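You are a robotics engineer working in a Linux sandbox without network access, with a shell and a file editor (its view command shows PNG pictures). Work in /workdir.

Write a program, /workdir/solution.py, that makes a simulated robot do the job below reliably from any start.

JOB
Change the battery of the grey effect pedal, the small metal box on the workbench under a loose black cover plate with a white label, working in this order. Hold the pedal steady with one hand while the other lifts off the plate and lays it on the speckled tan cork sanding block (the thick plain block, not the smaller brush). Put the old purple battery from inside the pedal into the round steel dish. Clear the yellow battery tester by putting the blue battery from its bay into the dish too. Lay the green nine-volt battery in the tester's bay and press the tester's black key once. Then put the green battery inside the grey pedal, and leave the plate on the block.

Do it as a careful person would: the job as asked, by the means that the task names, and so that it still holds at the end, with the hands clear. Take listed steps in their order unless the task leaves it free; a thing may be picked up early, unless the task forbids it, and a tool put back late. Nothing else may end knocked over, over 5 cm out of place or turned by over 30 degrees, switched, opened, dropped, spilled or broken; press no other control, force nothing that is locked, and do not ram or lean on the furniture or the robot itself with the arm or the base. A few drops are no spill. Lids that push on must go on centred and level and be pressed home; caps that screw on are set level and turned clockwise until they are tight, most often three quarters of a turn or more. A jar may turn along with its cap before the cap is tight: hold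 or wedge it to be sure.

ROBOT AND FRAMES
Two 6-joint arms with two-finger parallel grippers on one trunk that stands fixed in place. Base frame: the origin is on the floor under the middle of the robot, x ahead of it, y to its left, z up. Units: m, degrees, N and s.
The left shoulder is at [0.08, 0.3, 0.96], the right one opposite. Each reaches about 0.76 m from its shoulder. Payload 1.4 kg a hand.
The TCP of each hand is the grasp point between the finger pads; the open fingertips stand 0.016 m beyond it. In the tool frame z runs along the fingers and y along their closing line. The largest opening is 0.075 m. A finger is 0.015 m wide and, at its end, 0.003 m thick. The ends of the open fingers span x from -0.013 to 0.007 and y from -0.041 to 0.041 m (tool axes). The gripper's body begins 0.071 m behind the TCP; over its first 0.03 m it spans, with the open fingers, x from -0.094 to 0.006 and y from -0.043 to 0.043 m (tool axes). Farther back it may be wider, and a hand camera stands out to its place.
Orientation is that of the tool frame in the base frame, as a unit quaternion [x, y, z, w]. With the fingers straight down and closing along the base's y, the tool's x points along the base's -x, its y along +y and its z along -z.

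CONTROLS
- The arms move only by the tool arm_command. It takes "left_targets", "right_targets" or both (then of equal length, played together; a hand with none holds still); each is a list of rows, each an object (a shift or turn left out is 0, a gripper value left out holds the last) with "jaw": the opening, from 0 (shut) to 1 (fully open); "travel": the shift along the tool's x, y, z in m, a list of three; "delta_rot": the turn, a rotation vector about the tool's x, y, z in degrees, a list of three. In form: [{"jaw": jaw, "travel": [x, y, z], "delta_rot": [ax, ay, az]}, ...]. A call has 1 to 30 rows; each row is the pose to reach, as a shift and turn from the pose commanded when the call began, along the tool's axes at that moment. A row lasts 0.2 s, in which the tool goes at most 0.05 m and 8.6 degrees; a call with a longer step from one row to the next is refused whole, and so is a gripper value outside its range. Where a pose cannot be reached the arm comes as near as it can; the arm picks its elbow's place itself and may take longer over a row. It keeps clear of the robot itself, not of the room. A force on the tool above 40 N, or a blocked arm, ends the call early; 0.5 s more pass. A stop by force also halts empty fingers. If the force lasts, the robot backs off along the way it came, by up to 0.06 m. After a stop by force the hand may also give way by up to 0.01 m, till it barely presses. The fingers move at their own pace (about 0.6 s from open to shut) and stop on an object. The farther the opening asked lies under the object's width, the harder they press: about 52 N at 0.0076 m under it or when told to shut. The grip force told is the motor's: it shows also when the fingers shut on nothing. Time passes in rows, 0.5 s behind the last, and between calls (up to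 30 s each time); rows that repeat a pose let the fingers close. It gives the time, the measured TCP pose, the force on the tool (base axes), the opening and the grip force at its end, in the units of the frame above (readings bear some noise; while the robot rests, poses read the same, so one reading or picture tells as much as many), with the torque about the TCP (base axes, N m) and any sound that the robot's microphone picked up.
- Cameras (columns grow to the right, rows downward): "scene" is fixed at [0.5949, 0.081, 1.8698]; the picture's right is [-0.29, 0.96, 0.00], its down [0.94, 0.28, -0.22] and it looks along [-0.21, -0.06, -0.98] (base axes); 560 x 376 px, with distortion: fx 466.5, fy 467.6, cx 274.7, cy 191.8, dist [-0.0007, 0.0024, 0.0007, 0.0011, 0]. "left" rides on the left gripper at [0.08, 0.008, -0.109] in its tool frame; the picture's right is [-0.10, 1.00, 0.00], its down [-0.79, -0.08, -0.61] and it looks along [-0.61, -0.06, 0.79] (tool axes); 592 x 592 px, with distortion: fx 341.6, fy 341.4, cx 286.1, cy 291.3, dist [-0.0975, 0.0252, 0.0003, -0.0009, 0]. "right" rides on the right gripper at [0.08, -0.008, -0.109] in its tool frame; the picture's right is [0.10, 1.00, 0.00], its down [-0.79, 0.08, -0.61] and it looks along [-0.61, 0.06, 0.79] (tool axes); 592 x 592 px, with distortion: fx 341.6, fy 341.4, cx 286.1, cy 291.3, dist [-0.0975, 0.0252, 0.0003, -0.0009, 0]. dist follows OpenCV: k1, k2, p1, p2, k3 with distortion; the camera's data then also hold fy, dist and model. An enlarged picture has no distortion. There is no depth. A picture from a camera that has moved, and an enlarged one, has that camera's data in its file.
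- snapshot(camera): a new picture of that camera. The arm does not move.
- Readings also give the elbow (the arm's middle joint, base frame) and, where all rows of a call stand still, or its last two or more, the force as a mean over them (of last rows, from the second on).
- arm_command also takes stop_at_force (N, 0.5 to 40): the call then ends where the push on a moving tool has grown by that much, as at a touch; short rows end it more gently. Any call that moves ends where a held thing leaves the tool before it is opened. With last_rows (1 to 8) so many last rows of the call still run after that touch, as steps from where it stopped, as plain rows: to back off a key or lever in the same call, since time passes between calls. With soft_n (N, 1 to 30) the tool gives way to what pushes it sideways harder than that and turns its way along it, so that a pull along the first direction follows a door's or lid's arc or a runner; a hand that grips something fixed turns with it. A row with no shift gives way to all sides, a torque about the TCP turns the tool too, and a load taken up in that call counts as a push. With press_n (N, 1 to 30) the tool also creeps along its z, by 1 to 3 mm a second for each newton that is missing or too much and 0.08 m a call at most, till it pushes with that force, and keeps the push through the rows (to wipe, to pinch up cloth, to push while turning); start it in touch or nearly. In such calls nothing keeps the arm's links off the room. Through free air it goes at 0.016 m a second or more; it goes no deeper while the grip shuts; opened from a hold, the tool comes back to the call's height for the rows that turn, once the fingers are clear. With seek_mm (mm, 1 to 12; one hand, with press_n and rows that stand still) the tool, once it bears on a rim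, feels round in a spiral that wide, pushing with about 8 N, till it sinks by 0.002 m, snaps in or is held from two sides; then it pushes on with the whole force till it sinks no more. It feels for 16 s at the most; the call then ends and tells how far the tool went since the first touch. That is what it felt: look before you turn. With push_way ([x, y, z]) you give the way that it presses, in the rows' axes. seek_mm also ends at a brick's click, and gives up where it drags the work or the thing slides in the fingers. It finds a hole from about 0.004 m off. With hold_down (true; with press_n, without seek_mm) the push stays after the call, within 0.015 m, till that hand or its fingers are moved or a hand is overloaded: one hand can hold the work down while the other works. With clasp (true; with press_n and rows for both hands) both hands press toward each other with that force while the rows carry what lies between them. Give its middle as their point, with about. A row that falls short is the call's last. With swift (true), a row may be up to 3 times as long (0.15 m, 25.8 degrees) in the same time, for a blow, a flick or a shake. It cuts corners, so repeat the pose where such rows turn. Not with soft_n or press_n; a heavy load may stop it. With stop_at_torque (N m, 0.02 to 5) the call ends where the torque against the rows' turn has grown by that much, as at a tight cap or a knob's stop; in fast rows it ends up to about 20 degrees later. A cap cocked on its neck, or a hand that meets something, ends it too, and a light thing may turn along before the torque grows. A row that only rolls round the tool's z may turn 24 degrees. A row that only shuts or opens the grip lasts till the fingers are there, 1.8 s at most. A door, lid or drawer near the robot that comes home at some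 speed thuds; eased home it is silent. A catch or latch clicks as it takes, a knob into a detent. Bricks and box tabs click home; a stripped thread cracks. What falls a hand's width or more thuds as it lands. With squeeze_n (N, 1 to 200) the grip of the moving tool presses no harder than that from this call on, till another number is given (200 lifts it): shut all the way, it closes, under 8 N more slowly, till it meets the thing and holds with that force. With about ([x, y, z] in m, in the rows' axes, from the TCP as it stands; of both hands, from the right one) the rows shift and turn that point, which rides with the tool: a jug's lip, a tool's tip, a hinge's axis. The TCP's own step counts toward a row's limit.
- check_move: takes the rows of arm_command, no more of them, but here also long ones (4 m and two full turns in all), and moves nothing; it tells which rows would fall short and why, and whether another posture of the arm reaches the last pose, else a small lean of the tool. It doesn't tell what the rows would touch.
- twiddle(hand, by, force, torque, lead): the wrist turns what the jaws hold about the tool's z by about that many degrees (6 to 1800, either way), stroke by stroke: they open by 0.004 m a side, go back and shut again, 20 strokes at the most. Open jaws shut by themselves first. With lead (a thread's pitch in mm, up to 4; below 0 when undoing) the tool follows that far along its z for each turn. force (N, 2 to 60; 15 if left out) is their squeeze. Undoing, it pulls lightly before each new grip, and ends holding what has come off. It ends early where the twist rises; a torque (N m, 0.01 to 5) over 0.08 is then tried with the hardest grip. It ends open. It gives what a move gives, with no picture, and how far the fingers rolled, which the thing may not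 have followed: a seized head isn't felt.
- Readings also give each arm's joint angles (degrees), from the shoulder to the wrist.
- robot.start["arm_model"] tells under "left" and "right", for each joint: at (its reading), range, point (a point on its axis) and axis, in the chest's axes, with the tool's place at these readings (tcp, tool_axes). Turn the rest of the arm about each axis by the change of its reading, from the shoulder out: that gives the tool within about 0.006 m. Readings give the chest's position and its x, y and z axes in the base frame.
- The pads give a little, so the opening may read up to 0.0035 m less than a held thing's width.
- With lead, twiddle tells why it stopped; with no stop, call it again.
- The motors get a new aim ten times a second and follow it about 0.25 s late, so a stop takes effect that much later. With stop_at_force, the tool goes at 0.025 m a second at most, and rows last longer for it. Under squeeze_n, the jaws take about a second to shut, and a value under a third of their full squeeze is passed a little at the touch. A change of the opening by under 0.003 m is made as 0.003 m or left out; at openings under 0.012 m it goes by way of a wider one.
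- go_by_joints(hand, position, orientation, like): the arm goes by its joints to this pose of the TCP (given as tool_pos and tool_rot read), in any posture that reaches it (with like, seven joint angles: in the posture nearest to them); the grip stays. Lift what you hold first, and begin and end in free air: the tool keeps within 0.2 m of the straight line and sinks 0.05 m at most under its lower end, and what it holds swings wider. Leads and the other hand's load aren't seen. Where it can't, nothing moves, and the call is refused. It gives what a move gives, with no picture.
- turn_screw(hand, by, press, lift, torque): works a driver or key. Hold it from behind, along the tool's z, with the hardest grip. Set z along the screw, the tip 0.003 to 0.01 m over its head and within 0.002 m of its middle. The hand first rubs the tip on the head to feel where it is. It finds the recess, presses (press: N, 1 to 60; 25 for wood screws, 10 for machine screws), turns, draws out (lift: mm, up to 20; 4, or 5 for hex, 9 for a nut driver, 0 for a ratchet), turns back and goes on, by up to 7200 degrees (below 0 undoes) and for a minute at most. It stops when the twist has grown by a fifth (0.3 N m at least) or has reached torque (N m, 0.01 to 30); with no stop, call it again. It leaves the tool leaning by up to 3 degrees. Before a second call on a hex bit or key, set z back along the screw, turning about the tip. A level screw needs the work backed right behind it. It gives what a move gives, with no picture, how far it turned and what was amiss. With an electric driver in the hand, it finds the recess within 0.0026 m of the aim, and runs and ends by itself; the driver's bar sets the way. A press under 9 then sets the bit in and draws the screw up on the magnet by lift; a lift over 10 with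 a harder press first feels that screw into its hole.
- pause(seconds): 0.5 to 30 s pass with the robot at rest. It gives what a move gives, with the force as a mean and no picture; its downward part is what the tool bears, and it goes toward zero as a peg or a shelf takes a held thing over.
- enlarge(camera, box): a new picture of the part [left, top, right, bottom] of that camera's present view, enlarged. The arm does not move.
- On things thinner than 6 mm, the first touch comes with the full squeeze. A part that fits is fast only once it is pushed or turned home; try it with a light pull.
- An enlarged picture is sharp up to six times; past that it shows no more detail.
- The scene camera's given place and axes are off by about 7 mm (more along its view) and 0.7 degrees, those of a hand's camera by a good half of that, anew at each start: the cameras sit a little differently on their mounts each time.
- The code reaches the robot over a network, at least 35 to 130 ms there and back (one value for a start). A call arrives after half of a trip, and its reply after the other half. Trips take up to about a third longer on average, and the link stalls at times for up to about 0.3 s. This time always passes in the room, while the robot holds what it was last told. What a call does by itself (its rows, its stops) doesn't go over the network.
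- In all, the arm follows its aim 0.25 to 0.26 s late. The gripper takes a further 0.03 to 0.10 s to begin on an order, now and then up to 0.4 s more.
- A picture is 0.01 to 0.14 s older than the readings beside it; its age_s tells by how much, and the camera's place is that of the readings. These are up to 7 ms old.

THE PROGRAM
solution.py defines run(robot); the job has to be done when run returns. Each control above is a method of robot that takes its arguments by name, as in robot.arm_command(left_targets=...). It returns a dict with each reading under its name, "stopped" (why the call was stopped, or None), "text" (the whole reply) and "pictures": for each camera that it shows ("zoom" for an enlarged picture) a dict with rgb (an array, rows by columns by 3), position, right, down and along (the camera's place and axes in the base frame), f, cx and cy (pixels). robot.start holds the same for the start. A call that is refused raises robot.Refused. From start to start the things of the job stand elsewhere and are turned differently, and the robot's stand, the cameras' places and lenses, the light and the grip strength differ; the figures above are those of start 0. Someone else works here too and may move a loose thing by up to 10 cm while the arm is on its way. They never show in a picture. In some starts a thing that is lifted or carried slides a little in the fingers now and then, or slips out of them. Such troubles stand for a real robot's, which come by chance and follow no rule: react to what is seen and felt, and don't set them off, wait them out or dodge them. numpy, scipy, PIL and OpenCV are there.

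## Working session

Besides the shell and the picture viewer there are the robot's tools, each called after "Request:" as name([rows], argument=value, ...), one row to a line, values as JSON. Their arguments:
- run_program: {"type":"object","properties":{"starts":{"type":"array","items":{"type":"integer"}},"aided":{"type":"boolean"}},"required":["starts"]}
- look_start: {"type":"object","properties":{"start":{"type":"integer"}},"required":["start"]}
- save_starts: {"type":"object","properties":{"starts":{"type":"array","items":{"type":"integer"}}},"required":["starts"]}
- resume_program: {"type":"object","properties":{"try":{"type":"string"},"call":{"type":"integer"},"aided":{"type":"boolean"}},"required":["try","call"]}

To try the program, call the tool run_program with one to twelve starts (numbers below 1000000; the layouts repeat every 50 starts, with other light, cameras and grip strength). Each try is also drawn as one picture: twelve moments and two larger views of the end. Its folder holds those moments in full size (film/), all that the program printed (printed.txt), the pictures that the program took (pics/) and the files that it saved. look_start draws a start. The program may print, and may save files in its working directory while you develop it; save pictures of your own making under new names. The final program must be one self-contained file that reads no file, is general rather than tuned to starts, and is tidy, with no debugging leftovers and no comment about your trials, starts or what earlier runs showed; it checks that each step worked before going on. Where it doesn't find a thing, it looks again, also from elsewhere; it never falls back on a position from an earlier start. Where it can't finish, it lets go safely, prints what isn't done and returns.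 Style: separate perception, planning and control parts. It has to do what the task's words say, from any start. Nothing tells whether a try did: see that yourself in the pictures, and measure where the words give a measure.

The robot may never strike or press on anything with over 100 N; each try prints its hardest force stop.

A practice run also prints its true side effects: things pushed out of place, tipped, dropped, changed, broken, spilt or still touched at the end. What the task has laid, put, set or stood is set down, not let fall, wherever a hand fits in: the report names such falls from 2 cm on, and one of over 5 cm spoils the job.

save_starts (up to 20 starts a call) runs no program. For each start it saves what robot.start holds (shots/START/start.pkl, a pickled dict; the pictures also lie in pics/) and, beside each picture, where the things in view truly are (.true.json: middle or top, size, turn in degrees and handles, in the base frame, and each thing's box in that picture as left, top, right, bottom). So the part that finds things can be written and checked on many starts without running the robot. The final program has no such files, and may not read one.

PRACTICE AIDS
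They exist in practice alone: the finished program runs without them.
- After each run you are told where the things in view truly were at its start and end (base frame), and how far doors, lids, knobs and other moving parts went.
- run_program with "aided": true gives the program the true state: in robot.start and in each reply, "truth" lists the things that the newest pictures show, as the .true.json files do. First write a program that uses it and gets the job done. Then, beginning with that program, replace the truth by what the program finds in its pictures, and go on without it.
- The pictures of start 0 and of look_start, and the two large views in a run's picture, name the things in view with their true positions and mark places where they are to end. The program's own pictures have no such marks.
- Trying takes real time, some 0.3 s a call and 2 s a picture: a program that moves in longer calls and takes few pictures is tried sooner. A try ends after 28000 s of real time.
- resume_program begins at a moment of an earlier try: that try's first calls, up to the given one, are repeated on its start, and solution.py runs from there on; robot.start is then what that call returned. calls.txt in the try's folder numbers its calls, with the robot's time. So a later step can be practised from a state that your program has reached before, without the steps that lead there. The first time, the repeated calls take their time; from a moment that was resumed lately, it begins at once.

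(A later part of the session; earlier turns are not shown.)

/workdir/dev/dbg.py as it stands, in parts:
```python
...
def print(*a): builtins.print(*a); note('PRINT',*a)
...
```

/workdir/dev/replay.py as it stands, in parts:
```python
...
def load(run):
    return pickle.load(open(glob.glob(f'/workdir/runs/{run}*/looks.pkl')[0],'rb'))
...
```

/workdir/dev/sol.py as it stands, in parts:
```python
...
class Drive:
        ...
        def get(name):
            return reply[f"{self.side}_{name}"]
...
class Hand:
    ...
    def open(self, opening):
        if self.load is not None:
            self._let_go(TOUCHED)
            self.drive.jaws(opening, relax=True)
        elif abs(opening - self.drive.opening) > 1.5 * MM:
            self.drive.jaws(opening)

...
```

```bash
cd /workdir; cat src/70_job.py dev/dbg.py dev/t23.py dev/t24.py dev/replay.py
```

```text
# ======================================================================================
# Control: the job
# ======================================================================================

class Job:
    """The steps of the battery change; each checks its result and may be tried again."""

    def __init__(self, robot):
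        self.robot, self.scene = robot, Scene()
        self.planner = Planner(self.scene)
        self.crew = Crew(robot, self.planner)
        self.lookout = Lookout(robot, self.scene, self.planner, self.crew)
        self.false_alarms, self.hold_opening, self.key_pressed = 0, None, False

    def persist(self, step, *arguments):
        """Carry out a step; after a mishap, draw back, take stock and begin it again."""
        self.false_alarms, mishap = 0, None
        for _ in range(9):
            try:
                if mishap:
                    self.recover(mishap)
                return step(*arguments)
            except (Mishap, self.robot.Refused) as error:
                mishap = error
                print(f"Trying again: {error.args[0]}.")
        raise Stuck(mishap.args[0])

    def recover(self, mishap):
        if isinstance(mishap, Slip):
            lost = mishap.args[1]
            lost.pose, lost.fell = self.scene.settled(lost), True
        for hand in self.crew.free():
            self.crew.withdraw(hand)
        if isinstance(mishap, Misplaced):
            self.false_alarms += 1
            self.lookout.survey()

    def setback(self, hand, reason):
        """A mishap that speaks against the hand's present pose."""
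        self.planner.setbacks.append(hand.pose)
        return Mishap(reason)

    def approach(self, move, aim, tolerance, last_gap):
        """Line the hand up over aim(), which is asked anew after each look.

        It looks from on high, from just over the things nearby, and from `last_gap` over the aim.
        """
        hand, anchor, planned = move.hand, move.anchor, aim()
        wanted = [anchor] * (anchor in self.scene.things)
        entry = max(last_gap, self.planner.headroom(planned, hand.balls()[hand.tip_balls()]))

        def check():
            self.lookout.look(hand, *wanted)
            shift, angle = aim().gap(planned)
            if shift > 0.015 or angle > 10:
                raise Misplaced(f"the {anchor.name} has moved")
            if wanted and not anchor.measured and self.false_alarms < 3:
                self.planner.setbacks.append(planned)
                raise Misplaced(f"the {anchor.name} is not where it was")

        self.crew.travel(hand, hand.angles(planned.raised(entry)))
        check()
        hand.follow([hand.angles(aim().raised(entry))], 0.06)
        for gap in (entry, last_gap) if entry > last_gap + 8 * MM else (entry,):
            if gap < entry:
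                hand.lower(aim().raised(gap).p, slack=np.inf)
            for _ in range(5):
                check()
                if hand.steer(aim().raised(gap), tolerance):
                    break

    def pick(self, move):
        hand, thing = move.hand, move.anchor

        def aim():
            return thing.pose @ move.tool

        hand.open(move.opening)
        depth = -lowest(thing.shape.balls, Pose(-thing.pose.p, -thing.pose.R)) - lowest(
            hand.balls()[hand.tip_balls()], aim())
        spare = (move.opening - width_at(thing, move.tool)) / 2
        self.approach(move, aim, float(np.clip(spare / 3, 0.6 * MM, 1.2 * MM)), depth + 6 * MM)
        if hand.lower(aim().p, slack=depth / 3) > max(0.55 * depth, 1.8 * MM):
            thing.doubt = thing.doubt + TOUCHED
            raise self.setback(hand, f"the fingers do not get round the {thing.name}")
        lift = self.planner.lift(thing, thing.pose)
        hand.take(thing, 40)
        self.scene.opened |= thing is self.scene.plate
        hand.rise(lift)

    def put(self, hand, stop, goal):
        """Set the hand's load down at a stop on the way to the goal, or at the goal itself."""
        thing, balls = hand.load, hand.load.shape.balls
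        self.lookout.look(hand)
        choice = self.planner.set_down(self.crew.free(), hand, stop, goal, self.crew.screens(hand))
        if choice is None:
            raise Stuck(f"there is no place for the {thing.name}")
        move, stop = choice
        spot = move.tool @ hand.grip.inverse()

        def aim(R=None):
            """The planned tool pose, shifted for how the load now sits in the fingers."""
            tool, wanted = move.anchor.pose @ move.tool, move.anchor.pose @ spot
            tool = Pose(tool.p, tool.R if R is None else R)
            actual = tool @ hand.grip.inverse()
            return tool.shifted([*(wanted.p - actual.p)[:2], lowest(balls, wanted) - lowest(balls, actual)])

        self.approach(move, aim, stop.tolerance, self.planner.lift(thing, move.anchor.pose @ spot))
        if hand.lower(aim(hand.pose.R).p, push=4 * MM, slack=3 * MM) > 5.5 * MM:
            raise self.setback(hand, f"the {thing.name} meets something on its way down")
        hand.open(move.opening)
        thing.pose, thing.fell = self.scene.settled(thing), False
        self.crew.withdraw(hand)

    def move(self, thing, goal):
        """Get a thing to its goal, and see that it is there."""
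        crew, lookout, hand = self.crew, self.lookout, self.crew.carrier()
        for detours in range(6):
            stop = None
            if not thing.held:
                lookout.inspect(thing, hand)
                if goal.anchor.pose is not None and goal.met(thing) and not thing.fell:
                    return
            if not goal.anchor.measured:
                lookout.inspect(goal.anchor)
            if not thing.held:
                screens = [crew.holder.obstacle()] if crew.holder else []
                carry = self.planner.next_carry(crew.free(), thing, goal, screens, detours)
                if carry is None and goal.met(thing):
                    return
                if carry is None and crew.holder and self.scene.opened:
                    self.release_pedal()
                    continue
                if carry is None:
                    raise Stuck(f"no hand can take the {thing.name} to the {goal.anchor.name}")
                pick, stop = carry
                self.pick(pick)
            hand = crew.carrier()
            self.put(hand, stop, goal)
        raise Stuck(f"the {thing.name} does not get to the {goal.anchor.name}")

    def hold_pedal(self):
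        """Pinch the pedal's wall with the hand that is farther from the block."""
        crew, pedal = self.crew, self.scene.pedal
        for thing in (self.scene.block, self.scene.plate):
            if not thing.measured:
                self.lookout.inspect(thing)
        hand = crew.right if self.scene.block.pose.p[1] > -0.05 else crew.left
        self.lookout.inspect(pedal, hand)
        move = self.planner.hold(hand)
        if move is None:
            raise Stuck("the pedal cannot be held")
        hand.open(move.opening)
        self.approach(move, lambda: pedal.pose @ move.tool, 1.0 * MM, 15 * MM)
        if hand.lower((pedal.pose @ move.tool).p, slack=3 * MM) > 5 * MM:
            raise self.setback(hand, "the fingers do not get round the pedal's wall")
        hand.drive.jaws(0.0, 12)
        for thing in (pedal, self.scene.plate):
            thing.doubt = ROUGH
        if not 1.5 * MM < hand.drive.opening < move.opening - 2 * MM:
            hand.open(move.opening)
            raise self.setback(hand, "the fingers missed the pedal's wall")
        crew.holder, self.hold_opening = hand, move.opening

    def release_pedal(self):
        hand, self.crew.holder = self.crew.holder, None
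        if hand is not None:
            hand.open(self.hold_opening)
            self.scene.pedal.doubt = ROUGH
            self.crew.withdraw(hand)

    def test_battery(self):
        """Lay the green battery in the bay and press the key; its click tells that it went down."""
        tester = self.scene.tester
        if self.key_pressed:
            return
        bay = InBay(self.scene, tester)
        self.move(self.scene.green, bay)
        move = min(filter(None, map(self.planner.press, self.crew.hands)), key=lambda m: m.cost, default=None)
        if move is None:
            raise Stuck("no hand reaches the tester's key")
        hand = move.hand
        hand.open(0.0)
        self.approach(move, lambda: tester.pose @ move.tool, 1.2 * MM, 9 * MM)
        if not bay.met(self.scene.green):
            raise Misplaced("the green battery is no longer in the bay")
        hand.drive.sounds.clear()
        try:
            for push in (12 * MM, 24 * MM):
                if not any("click" in sound for sound in hand.drive.sounds):
                    hand.lower((tester.pose @ move.tool).p, push, np.inf)
            pressed_at = hand.pose
            hand.rise(0.02)
        finally:
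            self.key_pressed = any("click" in sound for sound in hand.drive.sounds)
        if not self.key_pressed:
            self.planner.setbacks.append(pressed_at)
            raise Mishap("the key did not click")

    def review(self, goals):
        """See from above that all is where it was put, and mend what is not."""
        seen = self.lookout.survey()
        for thing, goal in goals:
            if thing not in seen or not goal.met(thing):
                self.move(thing, goal)

    def clear_hands(self):
        """Set down whatever is held, let go of the pedal and draw the hands back."""
        carrier = self.crew.carrier()
        if carrier:
            try:
                self.put(carrier, None, OnBench(self.scene, self.planner.stops(carrier.pose.p)))
            except (Mishap, Stuck):
                if carrier.load is not None:
                    self.put_down_here(carrier)
        self.release_pedal()
        self.crew.park(*self.crew.idle())

    def put_down_here(self, hand):
        gap = lowest(hand.balls(), hand.pose) - self.scene.support(hand.load.pose.p)
        hand.lower(hand.pose.p - Z * gap, push=6 * MM)
        hand.open(min(OPENING, hand.drive.opening + 8 * MM))
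        self.crew.withdraw(hand)

    def steps(self):
        """What is to be done, in its order: (words, method, arguments)."""
        scene = self.scene
        goals = [(scene.plate, OnBlock(scene, scene.block)), (scene.purple, InDish(scene, scene.dish)),
                 (scene.blue, InDish(scene, scene.dish)), (scene.green, InPedal(scene, scene.pedal))]
        return [("look over the bench", self.lookout.get_ready, ()),
                ("hold the pedal", self.hold_pedal, ()),
                ("lay the plate on the block", self.move, goals[0]),
                ("let go of the pedal", self.release_pedal, ()),
                ("put the purple battery into the dish", self.move, goals[1]),
                ("put the blue battery into the dish", self.move, goals[2]),
                ("test the green battery", self.test_battery, ()),
                ("put the green battery into the pedal", self.move, goals[3]),
                ("check the result", self.review, (goals,))]

    def run(self):
        to_do = self.steps()
        try:
            while to_do:
                self.persist(to_do[0][1], *to_do[0][2])
                to_do.pop(0)
        except Stuck as reason:
            print(f"Stopping: {reason}.")
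        try:
            self.persist(self.clear_hands)
        except Stuck:
            to_do.append(("draw the hands back",))
        print("Not done: " + "; ".join(step[0] for step in to_do) if to_do else "The battery is changed.")


def run(robot):
    Job(robot).run()
# ---- debugging harness (not part of the final program)
import pickle, time, traceback, builtins
np.set_printoptions(suppress=True,precision=1,linewidth=200)
_out=open('trace.txt','w')
def note(*a): builtins.print(*a,file=_out,flush=True)
_NAMES={'grey effect pedal':'pedal','pedal base plate':'plate','battery tester':'tester','sanding block':'block','steel parts dish':'dish','old nine-volt battery':'purple battery','blue nine-volt battery':'blue battery','green nine-volt battery':'green battery'}
class Spy:
    def __init__(s,robot): s.r=robot; s.start=robot.start; s.Refused=robot.Refused; s.n=0; s.truth={}; s.pic=None; s.views=[]
    def __getattr__(s,n):
        def f(**k):
            r=getattr(s.r,n)(**k); s.n+=1
            for t in r.get('truth',[]) or []:
                if t['name'] in _NAMES: s.truth[_NAMES[t['name']]]=t
            if r.get('pictures'): s.pic=list(r['pictures'].values())[0]; s.picn=s.n
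            if n=='arm_command':
                h='left' if 'left_targets' in k else 'right'; rows=k[h+'_targets']
                extra=[f'{kk}={str(v)[:160]}' for kk,v in r.items() if v and not kk.startswith(('left_','right_','chest','text','pictures','clock','truth','left joints','right joints'))]
                note(f"   #{s.n} t={r['clock']:.0f} {h} rows={len(rows)}",f"jaw={rows[-1]['jaw']*75:.1f}" if 'jaw' in rows[-1] else '',np.array(r[h+'_tool_pos'])*1e3,'w=%.1f g=%.0f F='%(r[h+'_gripper_width']*1e3,r[h+'_gripper_force']),np.array(r[h+'_contact_force']),*extra)
            return r
        return f
def _ypr(T):
    y=T.R[:,1]; yaw=math.degrees(math.atan2(-y[0],y[1])); f=turn(Z,yaw)[:,0]; z=T.R[:,2]
    return f'yaw {yaw:.0f} pitch {math.degrees(math.atan2(z@f,-z[2])):.0f} roll {math.degrees(math.asin(y[2])):.0f}'
def _mv(m):
    if m is None: return 'None'
    T=m.anchor.pose@m.tool
    return f'{m.hand.side} {m.anchor.name} cost {m.cost:.2f} at {T.p*1e3} {_ypr(T)} open {m.opening*1e3:.0f}'
def _wrap(cls,name,before=None,after=None):
    f=getattr(cls,name)
    def g(self,*a,**k):
        if before: before(self,*a,**k)
        t=time.process_time(); r=f(self,*a,**k)
        if after: after(self,r,time.process_time()-t,*a,**k)
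        return r
    setattr(cls,name,g)
_fits=[]
for _n in('search','refine'): _wrap(Fit,_n,after=lambda f,r,t,*a,**k:_fits.append(f) if not _fits or _fits[-1] is not f else None)
def _draw(job,tag):
    if not _fits: return
    im=np.uint8(255*(_fits[-1].view.rgb[:,:,::-1]/255)**0.8); im[_fits[-1].view.covered]//=2; im=cv2.resize(im,None,fx=1.5,fy=1.5,interpolation=cv2.INTER_CUBIC); done=set()
    for f in _fits[::-1]:
        for t,e in zip(f.things,f.edges()):
            if t.name in done or not len(e): continue
            done.add(t.name); o,s=e.match(f.view,2)
            for p,oo,ss in zip(e.pixels,o,s):
                q=(p+.5)*1.5-.5; cv2.circle(im,(int(q[0]*16),int(q[1]*16)),16,(0,255,0) if ss>.5 and abs(oo)<1.5 else (0,0,255),-1,cv2.LINE_AA,4)
    cv2.imwrite(f'v{job.robot.picn:03d}_{tag}.jpg',im,[1,88])
def _things(job,seen):
    Q={}
    for f in _fits:
        for t in f.things:
            if t.name in f.matched: Q[t.name]=(f.quality(t),f.seen[t.name])
    o=[]
    for t in job.scene.things:
        if t.name in Q:
            tr=job.robot.truth.get(t.name); e=''
            if tr and t.pose is not None: e=f" e{(t.pose.p-tr['centre'])*1e3}{wrap(t.pose.yaw-tr['yaw'],360 if 'batt' in t.name else 180):.0f}" if t.name!='dish' else f" e{(t.pose.p-tr['centre'])*1e3}"
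            o.append(f"{t.name[:3]}{'' if t in seen else '*' if t.held else '?'} {Q[t.name][0]:.2f}/{Q[t.name][1]}{e}")
    return ' | '.join(o)
_looks=[]
def _save(L,kind,hand,w):
    def P(p): return None if p is None else (p.p.copy(),p.R.copy())
    _looks.append(dict(kind=kind,side=hand and hand.side,wanted=[t.name for t in w],opened=L.scene.opened,things=[(t.name,P(t.pose),t.doubt.copy(),t.held) for t in L.scene.things],
        hands={h.side:dict(q=h.drive.q.copy(),opening=h.drive.opening,state=h.calibration.state.copy(),cov=h.calibration.cov.copy(),last=h.calibration.last,mount=P(h.mount),gains=h.gains,load=h.load and h.load.name,grip=P(h.grip),firm=P(h.firm_grip)) for h in L.crew.hands},gains=L.gains))
def _keep(L):
    p=dict(L.robot.pic); p['rgb']=cv2.imencode('.jpg',p['rgb'][:,:,::-1],[1,97,cv2.IMWRITE_JPEG_SAMPLING_FACTOR,cv2.IMWRITE_JPEG_SAMPLING_FACTOR_444])[1]
    _looks[-1].update(pic=p,n=L.robot.picn,truth=dict(L.robot.truth),after=[(t.name,t.pose and (t.pose.p,t.pose.R)) for t in L.scene.things])
def _prelook(job,hand,*w): _fits.clear(); hand.before=hand.pose; _save(job,'look',hand,w)
def _look(job,seen,t,hand,*w):
    note(f'  look #{job.robot.picn} {hand.side} {t:.1f}s corr',hand.before.twist_to(hand.pose)*np.r_[[1e3]*3,[57.3]*3],_things(job,seen)); _draw(job,hand.side); _keep(job)
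    if hand.load is not None: G=hand.grip.inverse(); note('     grip',G.p*1e3,'SLID' if hand.grip is hand.firm_grip else '',_ypr(hand.pose),'load tilt',np.degrees(np.arcsin(hand.load.pose.R[2,:2])))
_wrap(Lookout,'look',_prelook,_look)
_wrap(Lookout,'survey',lambda j:(_fits.clear(),j.crew.park(*j.crew.idle()),_save(j,'survey',None,())),lambda j,seen,t:(note(f'  survey #{j.robot.picn} {t:.1f}s',_things(j,seen)),_draw(j,'scene'),_keep(j)))
_wrap(Hand,'calibrate_mount',lambda h:_fits.clear(),lambda h,r,t:note('  mount',h.side,r,h.mount.p*1e3,_fits[-1].quality(_fits[-1].things[0])))
_wrap(Hand,'steer',lambda h,g,tol:note('  steer miss',h.miss(g)*[1e3,1e3,1e3,1],'angle %.1f'%h.pose.gap(g)[1]))
_wrap(Hand,'lower',None,lambda h,r,t,p,*a,**k:note('  lowered; off by',(h.pose.p-p)*1e3,a,k))
_wrap(Job,'approach',lambda j,m,*a,**k:note(' approach',_mv(m)))
_wrap(Planner,'next_carry',None,lambda j,r,t,*a:note(f' plan {t:.1f}s',r and (_mv(r[0]),'->',r[1].anchor.name,getattr(r[1],'places',[''])[0])))
_wrap(Job,'move',lambda j,t,*a,**k:note('MOVE',t.name))
_wrap(Lookout,'inspect',lambda j,t,*a,**k:note('INSPECT',t.name))
def print(*a): builtins.print(*a); note('PRINT',*a)
def main(spy): Job(spy).run()
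def run(robot):
    t=time.time(); spy=Spy(robot)
    try: main(spy)
    except Exception: note(traceback.format_exc()); builtins.print(traceback.format_exc()[-500:])
    pickle.dump(dict(start={k:v for k,v in robot.start.items() if k!='pictures'},looks=_looks),open('looks.pkl','wb'))
    note('TRUTH',*[f"{k[:3]} {np.array(v['centre'])*1e3} yaw {v.get('yaw')} tilt {v.get('tilt')};" for k,v in spy.truth.items()])
    builtins.print('real time %.0f'%(time.time()-t))
from viz import *
from scipy.spatial.distance import cdist
np.set_printoptions(suppress=True,precision=0,linewidth=200)
D=pickle.load(open('/workdir/runs/015_start2/coll.pkl','rb')); S=D['start']
ch=Pose(S['chest position'],np.array(S['chest axes']).T); L,R=(Kinematics(S['arm_model'][s],ch) for s in('left','right'))
rows=pickle.load(open('/tmp/rows.pkl','rb'))
def sk(M,q):
    T,pts,ax=M.forward(q); w=T(M.wrist_in_tool)
    return np.linspace(pts[2],pts[3],12),np.linspace(pts[3],w,4),np.linspace(w,T([-.015,0,-.06]),6)
def gap(q,qr):
    a,b=sk(L,q),sk(R,qr); return min(cdist(np.vstack(a),np.vstack(b[:2])).min(),cdist(np.vstack(a[:2]),np.vstack(b)).min())/MM
print(np.sort([gap(*r) for r in rows]))
inv=lambda M,T:[v[0] for v in M.inverse(T.p[None],T.R[None])]
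for px in (.42,.47,.52):
  for py in (-.07,-.02,.03):
    ped=Pose((px,py,.904)); o=[]
    picks=[inv(L,Pose((px-.08,py+.006,z),lean(0,30)))[0] for z in (.94,.97,1.0)]
    for name,loc,yaws in (('corner',(56.2,-32.2),(45,60,75)),('wall',(59.5,-15),(90,))):
        for yaw in yaws:
            c=[]
            for pitch in range(10,65,5):
                T=ped@Pose(np.array([*loc,24])*MM,turn(Z,yaw))@fingertips(pitch,9*MM,0.); q,m=inv(R,T); m=min(m,inv(R,T.raised(.025))[1])
                if m>5: c.append((min(gap(a,q) for a in picks),pitch,m))
            o.append(f'{name}{yaw} '+' '.join(f'{p}:{g:.0f}/{m:.0f}' for g,p,m in c[1::2]))
    print(px,py); print('   '+'\n   '.join(o))
from replay import *
D=load('013_start6'); job=replay(D,54); P=job.planner; s=job.scene; print(D['start']['chest position'])
c,g=grasps(s.purple)
for h in job.crew.hands:
    print(h.side,h.calibration.state[:6],h.calibration.state[6:]*np.r_[[1e3]*3,[57.3]*3])
    placed=s.purple.pose@g; st=P.strain(h,placed,P.lift(s.purple,s.purple.pose)); print('lift',P.lift(s.purple,s.purple.pose),'reachable',np.isfinite(st).sum())
    res=[]
    for k in np.argsort(c+st)[:np.isfinite(st).sum()]:
        res.append((max(clearance(hand_balls(o,h.sign),placed[k].raised(3*MM),s.standing(),7*MM) for o in openings(s.purple,g[k],(5,8,14)))*1e3,round(c[k]+st[k],1),_ypr(placed[k]) if 0 else __import__('replay')._ypr(placed[k]),placed[k].p*1e3))
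    for r in sorted(res,key=lambda r:-r[0])[:6]: builtins.print(r)
    for m in itertools.islice(P.picks(h,s.purple,c,g),4): builtins.print(__import__('replay')._mv(m))
"""Offline replay of one look: replay(run, n) rebuilds the state and calls Lookout.look again."""
import sys,os; sys.path.insert(0,'/workdir/dev')
src=open('/workdir/dev/sol.py').read()+open('/workdir/dev/dbg.py').read().replace("open('trace.txt','w')","__import__('sys').stdout")
exec(src)
import glob
os.makedirs('/tmp/rp',exist_ok=True)
class Fake:
    Refused=RuntimeError
    def __init__(s,start,L): s.start=start; s.L=L; s.truth=L['truth']; s.picn=L['n']; s.pic=dict(L['pic']); s.pic['rgb']=cv2.imdecode(L['pic']['rgb'],1)[:,:,::-1].copy()
    def snapshot(s,camera): return {'pictures':{camera:s.pic}}
def load(run):
    return pickle.load(open(glob.glob(f'/workdir/runs/{run}*/looks.pkl')[0],'rb'))
def rebuild(D,n):
    L=next(l for l in D['looks'] if l.get('n')==n); start=dict(D['start'])
    start['pictures']=pickle.load(open('/workdir/shots/0/start.pkl','rb'))['pictures']
    job=Job(Fake(start,L)); P=lambda p:None if p is None else Pose(*p)
    job.scene.opened=L['opened']; by={t.name:t for t in job.scene.things}
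    for name,p,d,h in L['things']: by[name].pose,by[name].doubt,by[name].held=P(p),d,h
    for h in job.crew.hands:
        s=L['hands'][h.side]; h.drive.q,h.drive.opening=s['q'],s['opening']; c=h.calibration; c.state,c.cov,c.last=s['state'].copy(),s['cov'].copy(),s['last']
        h.mount,h.gains,h.load,h.grip,h.firm_grip=P(s['mount']),s['gains'],by.get(s['load']),P(s['grip']),P(s['firm'])
    job.lookout.gains=L['gains']; job.crew.park=lambda *a:None
    return job,L,by
def replay(D,n):
    job,L,by=rebuild(D,n); os.chdir('/tmp/rp')
    if L['kind']=='look': job.lookout.look(getattr(job.crew,L['side']),*[by[w] for w in L['wanted']])
    else: job.lookout.survey()
    return job
if __name__=='__main__':
    D=load(sys.argv[1])
    for n in (map(int,sys.argv[2:]) if sys.argv[2:] else [l['n'] for l in D['looks'] if 'n' in l]): replay(D,n)
```

```bash
cd /workdir/dev; python3 t23.py 2>&1 | tail -45; grep -n "approach\|PRINT" ../runs/013_start5*/trace.txt | head -40
```

```text
0.42 -0.07
   corner45 15:114/16 25:122/34 35:129/50 45:135/66 55:139/56
   corner60 20:121/22 30:134/36 40:147/51 50:158/56 60:168/49
   corner75 20:123/16 30:141/28 40:157/39 50:172/46 60:185/37
   wall90 25:124/12 35:143/20 45:161/28 55:176/35
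0.42 -0.02
   corner45 20:129/22 30:135/41 40:138/58 50:138/66 60:143/55
   corner60 20:133/18 30:145/36 40:156/52 50:164/61 60:171/55
   corner75 25:144/21 35:160/35 45:176/49 55:189/45
   wall90 30:146/15 40:165/26 50:182/37 60:196/33
0.42 0.03
   corner45 25:141/27 35:141/47 45:138/66 55:140/66
   corner60 30:152/33 40:159/52 50:165/65 60:173/61
   corner75 30:161/26 40:176/42 50:188/53 60:198/46
   wall90 40:176/26 50:192/41 60:205/36
0.47 -0.07
   corner45 25:116/25 35:125/45 45:133/62 55:138/65
   corner60 30:129/28 40:143/45 50:156/55 60:167/48
   corner75 30:135/17 40:152/31 50:169/44 60:182/36
   wall90 45:156/15 55:172/25
0.47 -0.02
   corner45 30:130/33 40:136/53 50:138/72 60:143/67
   corner60 30:139/25 40:152/46 50:163/59 60:171/53
   corner75 35:155/24 45:172/41 55:186/44
   wall90 50:176/23 60:191/32
0.47 0.03
   corner45 35:140/37 45:138/61 55:140/75
   corner60 40:158/44 50:165/63 60:173/58
   corner75 40:172/25 50:187/50 60:197/44
   wall90 55:194/25
0.52 -0.07
   corner45 35:124/29 45:133/56 55:140/64
   corner60 40:141/31 50:155/54 60:167/47
   corner75 50:167/30 60:182/36
   wall90 
0.52 -0.02
   corner45 40:133/36 50:137/66 60:143/67
   corner60 45:155/39 55:165/55
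   corner75 50:176/24 60:190/39
   wall90 
0.52 0.03
   corner45 45:138/40 55:140/73
   corner60 50:164/44 60:172/56
   corner75 55:190/30
   wall90 
17: approach right pedal cost 0.79 at [ 510.5 -100.8  936.2] yaw 45 pitch 25 roll 0 open 22
31: approach left plate cost 3.41 at [384.4 -62.5 939.1] yaw 0 pitch 30 roll 0 open 75
52:   #40 t=71 left rows=3  [392.6 -76.6 962.3] w=71.1 g=39 F= [ 0.4  0.2 -0.9] left hand out of reach, approached as far as the arm can=row 2 (row 2: the arm would meet the other arm; short by 0.005 m and 0.0 degrees)
54:PRINT Trying again: the left arm stopped (left hand out of reach, approached as far as the arm can).
58: approach left block cost 0.02 at [342.7  53.8 923.3] yaw -21 pitch 30 roll -0 open 75
62:PRINT Trying again: the block has moved.
67: approach left block cost 0.13 at [346.   53.1 923.5] yaw -20 pitch 44 roll -3 open 75
97: approach left purple battery cost 1.63 at [483.1 -61.2 917.9] yaw -89 pitch 45 roll 0 open 34
128: approach left dish cost 0.00 at [532.3 131.1 915.1] yaw 0 pitch 45 roll 0 open 30
150: approach right blue battery cost 3.13 at [ 479.9 -218.7  921.8] yaw -1 pitch 50 roll 0 open 62
162: approach right dish cost 0.11 at [531.8  71.9 921.7] yaw 61 pitch 50 roll -0 open 52
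183: approach right green battery cost 1.20 at [ 390.4 -218.2  906.3] yaw 97 pitch 20 roll 0 open 62
188:PRINT Trying again: the green battery has moved.
196: approach right green battery cost 1.23 at [ 416.6 -163.8  906.1] yaw 99 pitch 15 roll -0 open 62
211: approach right tester cost 1.39 at [ 483.9 -216.8  926.4] yaw -0 pitch 15 roll -6 open 52
231: approach right tester cost 0.25 at [ 487.1 -278.   928.1] yaw -0 pitch 15 roll -0 open 0
246: approach right green battery cost 3.99 at [ 485.4 -217.4  923.6] yaw -0 pitch 25 roll -0 open 62
258: approach right pedal cost 2.63 at [480.7 -68.2 935.3] yaw 1 pitch 27 roll 8 open 52
279:PRINT The battery is changed.
```

```bash
cd /workdir/dev; python3 t24.py 2>&1 | tail -25; python3 - <<'E'
import json,glob
for n in range(40):
    T={}
    for f in glob.glob(f'/workdir/shots/{n}/pics/*scene*.true.json'):
        d=json.load(open(f)); d=d if isinstance(d,list) else d.get('things',d)
        for t in d: T[t['name']]=t
    p=T['grey effect pedal']['centre'] if 'grey effect pedal' in T else None
    print(n,[round(v,2) for v in p[:2]] if p else None,*[f"{k[:5]} {[round(v,2) for v in T[k]['centre'][:2]]} {T[k].get('yaw')}" for k in ('sanding block','green nine-volt battery') if k in T])
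E
```

```text
  look #54 left 2.3s corr [ 1.1  1.7 -1.8 -0.2  0.2 -0.1] ped 0.94/229 e[18.4  7.8  0. ]0 | tes 0.87/236 e[18.6 10.8  0. ]0 | dis 0.98/90 e[16.2  8.6 -0. ] | pur 0.79/50 e[19.2  6.7  0.5]1 | blu 0.91/24 e[20.3 11.8  0.5]177 | gre 0.94/32 e[16.9  8.8  0.5]-180
[-0.0, 0.0001, 0.9598]
PRINT [-0.0, 0.0001, 0.9598]
left [-0.2  0.2 -0.4 -1.   0.9  2. ] [ 8.7  2.8  0.7 -0.2 -0.6  0.7]
PRINT left [-0.2  0.2 -0.4 -1.   0.9  2. ] [ 8.7  2.8  0.7 -0.2 -0.6  0.7]
lift 0.03800000092900624 reachable 16
PRINT lift 0.03800000092900624 reachable 16
(np.float64(0.030051785638276346), np.float64(2.4), 'yaw -0 pitch 35 roll 0', array([562.5,  33.7, 925.3]))
(np.float64(-0.35224439140800134), np.float64(1.8), 'yaw -0 pitch 45 roll 0', array([560.5,  33.7, 924.4]))
(np.float64(-0.3561688725219857), np.float64(1.1), 'yaw -0 pitch 40 roll 0', array([561.4,  33.7, 923.4]))
(np.float64(-0.3568004659080283), np.float64(1.6), 'yaw -0 pitch 40 roll 0', array([561.5,  33.7, 924.9]))
(np.float64(-0.35868356253932965), np.float64(1.3), 'yaw -0 pitch 35 roll 0', array([561.9,  33.7, 921.8]))
(np.float64(-0.36042185718386865), np.float64(1.8), 'yaw -0 pitch 35 roll 0', array([562.2,  33.7, 923.8]))
right [0.3 0.7 0.4 1.7 2.6 0.3] [21.2 14.7  2.2 -1.4  0.1 -0.1]
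PRINT right [0.3 0.7 0.4 1.7 2.6 0.3] [21.2 14.7  2.2 -1.4  0.1 -0.1]
lift 0.03800000092900624 reachable 12
PRINT lift 0.03800000092900624 reachable 12
(np.float64(-0.35224439140800134), np.float64(1.8), 'yaw -0 pitch 45 roll 0', array([560.5,  33.7, 924.4]))
(np.float64(-0.3561688725219857), np.float64(1.3), 'yaw -0 pitch 40 roll 0', array([561.4,  33.7, 923.4]))
(np.float64(-0.3568004659080283), np.float64(1.8), 'yaw -0 pitch 40 roll 0', array([561.5,  33.7, 924.9]))
(np.float64(-0.7372477777477688), np.float64(2.0), 'yaw -0 pitch 50 roll 0', array([559.5,  33.7, 923.8]))
(np.float64(-0.7378793710486574), np.float64(1.5), 'yaw -0 pitch 50 roll 0', array([559.6,  33.7, 922.3]))
(np.float64(-0.74210856237358), np.float64(1.3), 'yaw -0 pitch 45 roll 0', array([560.5,  33.7, 922.9]))
0 [0.52, 0.03] sandi [0.44, 0.14] -158.0 green [0.45, -0.07] 104.0
1 [0.52, 0.03] sandi [0.44, 0.14] -88.0 green [0.44, -0.04] 23.0
2 [0.47, -0.02] sandi [0.42, 0.18] 104.0 green [0.41, -0.11] -141.0
3 [0.52, 0.03] sandi [0.47, 0.17] -94.0 green [0.42, -0.05] -5.0
4 [0.52, -0.07] sandi [0.44, 0.07] -122.0 green [0.48, -0.18] 0.0
5 [0.47, -0.07] sandi [0.4, 0.03] 161.0 green [0.4, -0.22] 6.0
6 [0.52, 0.03] sandi [0.43, 0.16] 70.0 green [0.47, -0.08] -35.0
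7 [0.47, -0.02] sandi [0.4, 0.26] 146.0 green [0.42, -0.19] -85.0
8 [0.52, -0.02] sandi [0.45, 0.24] -123.0 green [0.46, -0.11] 157.0
9 [0.47, -0.02] sandi [0.38, 0.16] -52.0 green [0.43, -0.13] -3.0
10 [0.47, -0.02] sandi [0.38, 0.13] -88.0 green [0.44, -0.13] -47.0
11 [0.52, 0.03] sandi [0.45, 0.18] 4.0 green [0.44, -0.06] -170.0
12 [0.47, 0.03] sandi [0.4, 0.19] 53.0 green [0.45, -0.08] 90.0
13 [0.42, 0.03] sandi [0.32, 0.19] -92.0 green [0.32, -0.11] 103.0
14 [0.52, -0.02] sandi [0.45, 0.18] 52.0 green [0.43, -0.12] 123.0
15 [0.47, -0.02] sandi [0.39, 0.2] -22.0 green [0.36, -0.12] -16.0
16 [0.47, -0.02] sandi [0.39, 0.18] -169.0 green [0.44, -0.16] -87.0
17 [0.47, 0.03] sandi [0.39, 0.19] -160.0 green [0.47, -0.04] -174.0
18 [0.47, -0.02] sandi [0.38, 0.15] -26.0 green [0.38, -0.18] -40.0
19 [0.42, -0.02] sandi [0.39, 0.09] -44.0 green [0.39, -0.11] 148.0
20 [0.42, -0.02] sandi [0.34, 0.23] 37.0 green [0.31, -0.13] 164.0
21 [0.42, -0.02] sandi [0.34, 0.19] -64.0 green [0.39, -0.17] -52.0
22 [0.47, -0.07] sandi [0.41, 0.17] -61.0 green [0.38, -0.19] 116.0
23 [0.42, 0.03] sandi [0.36, 0.28] -86.0 green [0.35, -0.07] 47.0
24 [0.47, -0.02] sandi [0.39, 0.2] 82.0 green [0.37, -0.1] -58.0
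25 [0.52, 0.03] sandi [0.43, 0.22] 8.0 green [0.49, -0.12] -85.0
26 [0.47, -0.02] sandi [0.38, 0.13] 72.0 green [0.4, -0.09] 9.0
27 [0.47, -0.02] sandi [0.4, 0.16] -40.0 green [0.38, -0.11] 154.0
28 [0.47, -0.02] sandi [0.37, 0.21] 96.0 green [0.39, -0.19] -89.0
29 [0.47, -0.02] sandi [0.38, 0.26] -57.0 green [0.38, -0.14] 50.0
30 [0.52, 0.03] sandi [0.44, 0.22] -169.0 green [0.49, -0.13] 142.0
31 [0.52, 0.03] sandi [0.43, 0.13] 1.0 green [0.42, -0.06] -65.0
32 [0.52, -0.02] sandi [0.45, 0.18] 26.0 green [0.42, -0.06] 52.0
33 [0.52, 0.03] sandi [0.45, 0.14] 32.0 green [0.43, -0.1] 47.0
34 [0.47, -0.02] sandi [0.4, 0.17] 112.0 green [0.43, -0.19] 153.0
35 [0.52, -0.02] sandi [0.48, 0.26] 88.0 green [0.41, -0.17] 103.0
36 [0.47, -0.02] sandi [0.41, 0.17] 128.0 green [0.41, -0.18] -148.0
37 [0.52, 0.03] sandi [0.43, 0.2] -169.0 green [0.47, -0.08] -149.0
38 [0.52, 0.03] sandi [0.43, 0.19] 96.0 green [0.41, -0.04] 147.0
39 [0.52, -0.07] sandi [0.44, 0.05] 75.0 green [0.47, -0.14] 179.0
```

```bash
cd /workdir/runs; for r in 012_start0 013_start1 013_start5; do echo == $r; grep -n "approach\|lowered\|jaw=0.0\|PRINT" $r*/trace.txt | cut -c1-170 | sed -n '/blue battery cost/,$p' | grep -v "slack': inf" | head -34; done
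```

```text
== 012_start0
118: approach right blue battery cost 3.72 at [ 549.8 -133.7  926.5] yaw 4 pitch 28 roll 4 open 62
128:  lowered; off by [-0.1  0.1  0.5] () {'slack': np.float64(0.0036670854559320842)}
129:   #88 t=152 right rows=1 jaw=0.0 [ 553.3 -128.7  923.5] w=43.8 g=36 F= [ 0.4 -0.4  1.2]
133: approach right bench cost 1.32 at [ 470.  -164.5  912.3] yaw 60 pitch 29 roll 1 open 52
142:  lowered; off by [ 0.9  0.4 -0.3] () {'push': 0.004, 'slack': 0.003}
150: approach left blue battery cost 0.81 at [ 466.1 -162.   901.9] yaw -32 pitch 45 roll -0 open 40
154:PRINT Trying again: the blue battery has moved.
162: approach left blue battery cost 0.81 at [ 420.  -198.6  904.2] yaw -33 pitch 45 roll -0 open 40
170:  lowered; off by [ 0.4 -1.4  3.3] () {'slack': np.float64(0.0037771245905990534)}
171:   #114 t=207 left rows=1 jaw=0.0 [ 420.5 -197.5  908.9] w=25.2 g=35 F= [ 1.8 -3.4  1.4]
175: approach left dish cost 0.16 at [577.  178.9 912.1] yaw -60 pitch 45 roll 0 open 30
184:  lowered; off by [3.  0.2 1. ] () {'push': 0.004, 'slack': 0.003}
197: approach right green battery cost 0.12 at [446.1 -77.5 903.1] yaw 14 pitch 15 roll -0 open 62
204:  lowered; off by [0.5 0.8 2. ] () {'slack': np.float64(0.0036666666671975414)}
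205:   #135 t=245 right rows=1 jaw=0.0 [449.4 -73.1 900.9] w=47.2 g=34 F= [1.6 1.  1.9]
209: approach right bench cost 0.03 at [ 485.6 -261.5  902.4] yaw 30 pitch 16 roll -0 open 52
218:  lowered; off by [ 0.2 -0.6 -1.9] () {'push': 0.004, 'slack': 0.003}
226: approach right green battery cost 1.48 at [ 485.4 -260.2  905.3] yaw 120 pitch -30 roll -0 open 40
233:  lowered; off by [1.1 0.8 1.7] () {'slack': np.float64(0.0026684768172851037)}
234:   #153 t=273 right rows=1 jaw=0.0 [ 488.6 -253.7  905.9] w=25.2 g=35 F= [ 0.3 -0.5  1.2]
238: approach right tester cost 0.92 at [ 549.4 -132.6  924.2] yaw -88 pitch -30 roll 7 open 30
255:  lowered; off by [ 0.7 -0.  -2.8] () {'push': 0.004, 'slack': 0.003}
261:   #171 t=305 right rows=1 jaw=0.0 [ 529.2 -130.8 1008.3] w=0.0 g=40 F= [-0.3 -0.1 -0.9]
262: approach right tester cost 0.69 at [ 551.6 -193.2  928.3] yaw 15 pitch 20 roll 0 open 0
272:  lowered; off by [ 0.6 -0.1 -0.4] (0.012, inf) {}
280: approach right green battery cost 5.27 at [ 548.5 -131.6  922.6] yaw 2 pitch 40 roll -0 open 62
283:PRINT Trying again: the green battery has moved.
292: approach right green battery cost 5.49 at [ 552.3 -131.6  922.9] yaw 2 pitch 33 roll 0 open 56
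311:  lowered; off by [1.2 0.3 1.3] () {'slack': np.float64(0.002061249987178789)}
312:   #205 t=347 right rows=1 jaw=0.0 [ 555.3 -126.2  920.8] w=43.8 g=36 F= [-4.4 -2.4  1. ]
316: approach right pedal cost 4.77 at [546.1  25.4 927.3] yaw 1 pitch 44 roll -1 open 52
337:  lowered; off by [3.4 2.9 0. ] () {'push': 0.004, 'slack': 0.003}
345:PRINT The battery is changed.
== 013_start1
146: approach right blue battery cost 3.33 at [ 557.9 -128.3  923.6] yaw 1 pitch 30 roll -0 open 62
156:  lowered; off by [1.7 0.6 1.4] () {'slack': np.float64(0.0015000000000165992)}
157:   #112 t=179 right rows=1 jaw=0.0 [ 553.2 -133.2  912. ] w=44.0 g=37 F= [-1.3 -1.2 -0.2]
161: approach right bench cost 0.94 at [ 475.3 -114.6  912.1] yaw 1 pitch 19 roll -0 open 52
163:   #116 t=184 right rows=1 jaw=0.0 [ 550.8 -131.8  970.2] w=0.0 g=42 F= [-1.7 -1.5  0. ]
164:PRINT Trying again: the blue battery slipped out of the right hand.
171: approach right blue battery cost 2.68 at [ 549.8 -123.6  918.8] yaw 4 pitch 26 roll 3 open 53
182:  lowered; off by [0.5 0.4 0.1] () {'slack': np.float64(0.0031392117173414022)}
183:   #128 t=200 right rows=1 jaw=0.0 [ 548.4 -124.2  911.4] w=44.0 g=33 F= [3.8 0.5 3.7]
187: approach right bench cost 0.00 at [ 457.  -133.1  907.3] yaw 30 pitch 21 roll 0 open 52
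189:   #132 t=205 right rows=1 jaw=0.0 [ 529.9 -128.4  966. ] w=0.0 g=11 F= [1.  0.2 0.2]
190:PRINT Trying again: the blue battery slipped out of the right hand.
197: approach right blue battery cost 0.39 at [ 544.3 -114.   932.6] yaw 9 pitch 26 roll 11 open 62
202:PRINT Trying again: the blue battery has moved.
210: approach right blue battery cost 0.49 at [ 553.4 -105.9  925.8] yaw -3 pitch 35 roll 0 open 62
213:PRINT Trying again: the blue battery has moved.
221: approach right blue battery cost 0.45 at [ 552.6 -106.6  926.1] yaw -2 pitch 30 roll -0 open 62
224:PRINT Trying again: the blue battery has moved.
232: approach right blue battery cost 0.44 at [ 552.1 -106.7  926.1] yaw -2 pitch 30 roll -0 open 62
235:PRINT Trying again: the blue battery has moved.
243: approach right blue battery cost 0.49 at [ 553.  -106.3  925.8] yaw -3 pitch 35 roll 0 open 62
246:PRINT Trying again: the blue battery has moved.
254: approach right blue battery cost 0.47 at [ 552.8 -106.6  926.1] yaw -3 pitch 30 roll 0 open 62
257:PRINT Trying again: the blue battery has moved.
265: approach right blue battery cost 0.48 at [ 552.9 -106.6  926.1] yaw -3 pitch 30 roll 0 open 62
272:  lowered; off by [-1.3 -0.5 -3.5] () {'slack': np.float64(0.003666666666667706)}
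273:   #179 t=328 right rows=1 jaw=0.0 [ 546.2 -109.1  912.3] w=46.8 g=33 F= [ 0.5  0.9 -0.6]
277: approach right bench cost 0.00 at [ 442.3 -140.7  909.7] yaw 31 pitch 39 roll -1 open 52
286:  lowered; off by [-0.2  0.8 -3. ] () {'push': 0.004, 'slack': 0.003}
294: approach left blue battery cost 0.54 at [ 437.1 -132.6  911.8] yaw -62 pitch 35 roll 0 open 31
307:  lowered; off by [ 0.6  0.1 -1.9] () {'slack': np.float64(0.0036666666666678913)}
308:   #202 t=367 left rows=1 jaw=0.0 [ 425.  -135.7  916.2] w=16.2 g=33 F= [ 2.9 -3.4  1.7]
312: approach left dish cost 0.05 at [617.8 202.2 923.1] yaw -29 pitch 35 roll 0 open 21
321:  lowered; off by [ 2.5 -0.6  1. ] () {'push': 0.004, 'slack': 0.003}
== 013_start5
150: approach right blue battery cost 3.13 at [ 479.9 -218.7  921.8] yaw -1 pitch 50 roll 0 open 62
157:  lowered; off by [-0.6 -0.2  0.1] () {'slack': np.float64(0.0015000000001319143)}
158:   #106 t=191 right rows=1 jaw=0.0 [ 497.5 -227.5  914.7] w=43.7 g=38 F= [-1.8 -0.3  1. ]
162: approach right dish cost 0.11 at [531.8  71.9 921.7] yaw 61 pitch 50 roll -0 open 52
171:  lowered; off by [3.9 1.2 1. ] () {'push': 0.004, 'slack': 0.003}
183: approach right green battery cost 1.20 at [ 390.4 -218.2  906.3] yaw 97 pitch 20 roll 0 open 62
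188:PRINT Trying again: the green battery has moved.
196: approach right green battery cost 1.23 at [ 416.6 -163.8  906.1] yaw 99 pitch 15 roll -0 open 62
206:  lowered; off by [ 0.7  0.1 -0.6] () {'slack': np.float64(0.002666666666667187)}
207:   #136 t=246 right rows=1 jaw=0.0 [ 431.8 -168.9  900.8] w=47.3 g=34 F= [-2.3 -1.1 -0.2]
211: approach right tester cost 1.39 at [ 483.9 -216.8  926.4] yaw -0 pitch 15 roll -6 open 52
224:  lowered; off by [ 1.3  0.9 -3.9] () {'push': 0.004, 'slack': 0.003}
230:   #150 t=268 right rows=1 jaw=0.0 [ 492.7 -228.  1011.5] w=0.0 g=28 F= [-1.1  0.4 -2.1]
231: approach right tester cost 0.25 at [ 487.1 -278.   928.1] yaw -0 pitch 15 roll -0 open 0
238:  lowered; off by [ 1.1  0.2 -1.4] (0.012, inf) {}
246: approach right green battery cost 3.99 at [ 485.4 -217.4  923.6] yaw -0 pitch 25 roll -0 open 62
253:  lowered; off by [ 0.3 -0.4  0.9] () {'slack': np.float64(0.0015095076229265647)}
254:   #165 t=286 right rows=1 jaw=0.0 [ 501.3 -225.1  919.4] w=43.7 g=38 F= [1.6 0.1 4. ]
258: approach right pedal cost 2.63 at [480.7 -68.2 935.3] yaw 1 pitch 27 roll 8 open 52
271:  lowered; off by [ 0.1  1.1 -2.4] () {'push': 0.004, 'slack': 0.003}
279:PRINT The battery is changed.
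```

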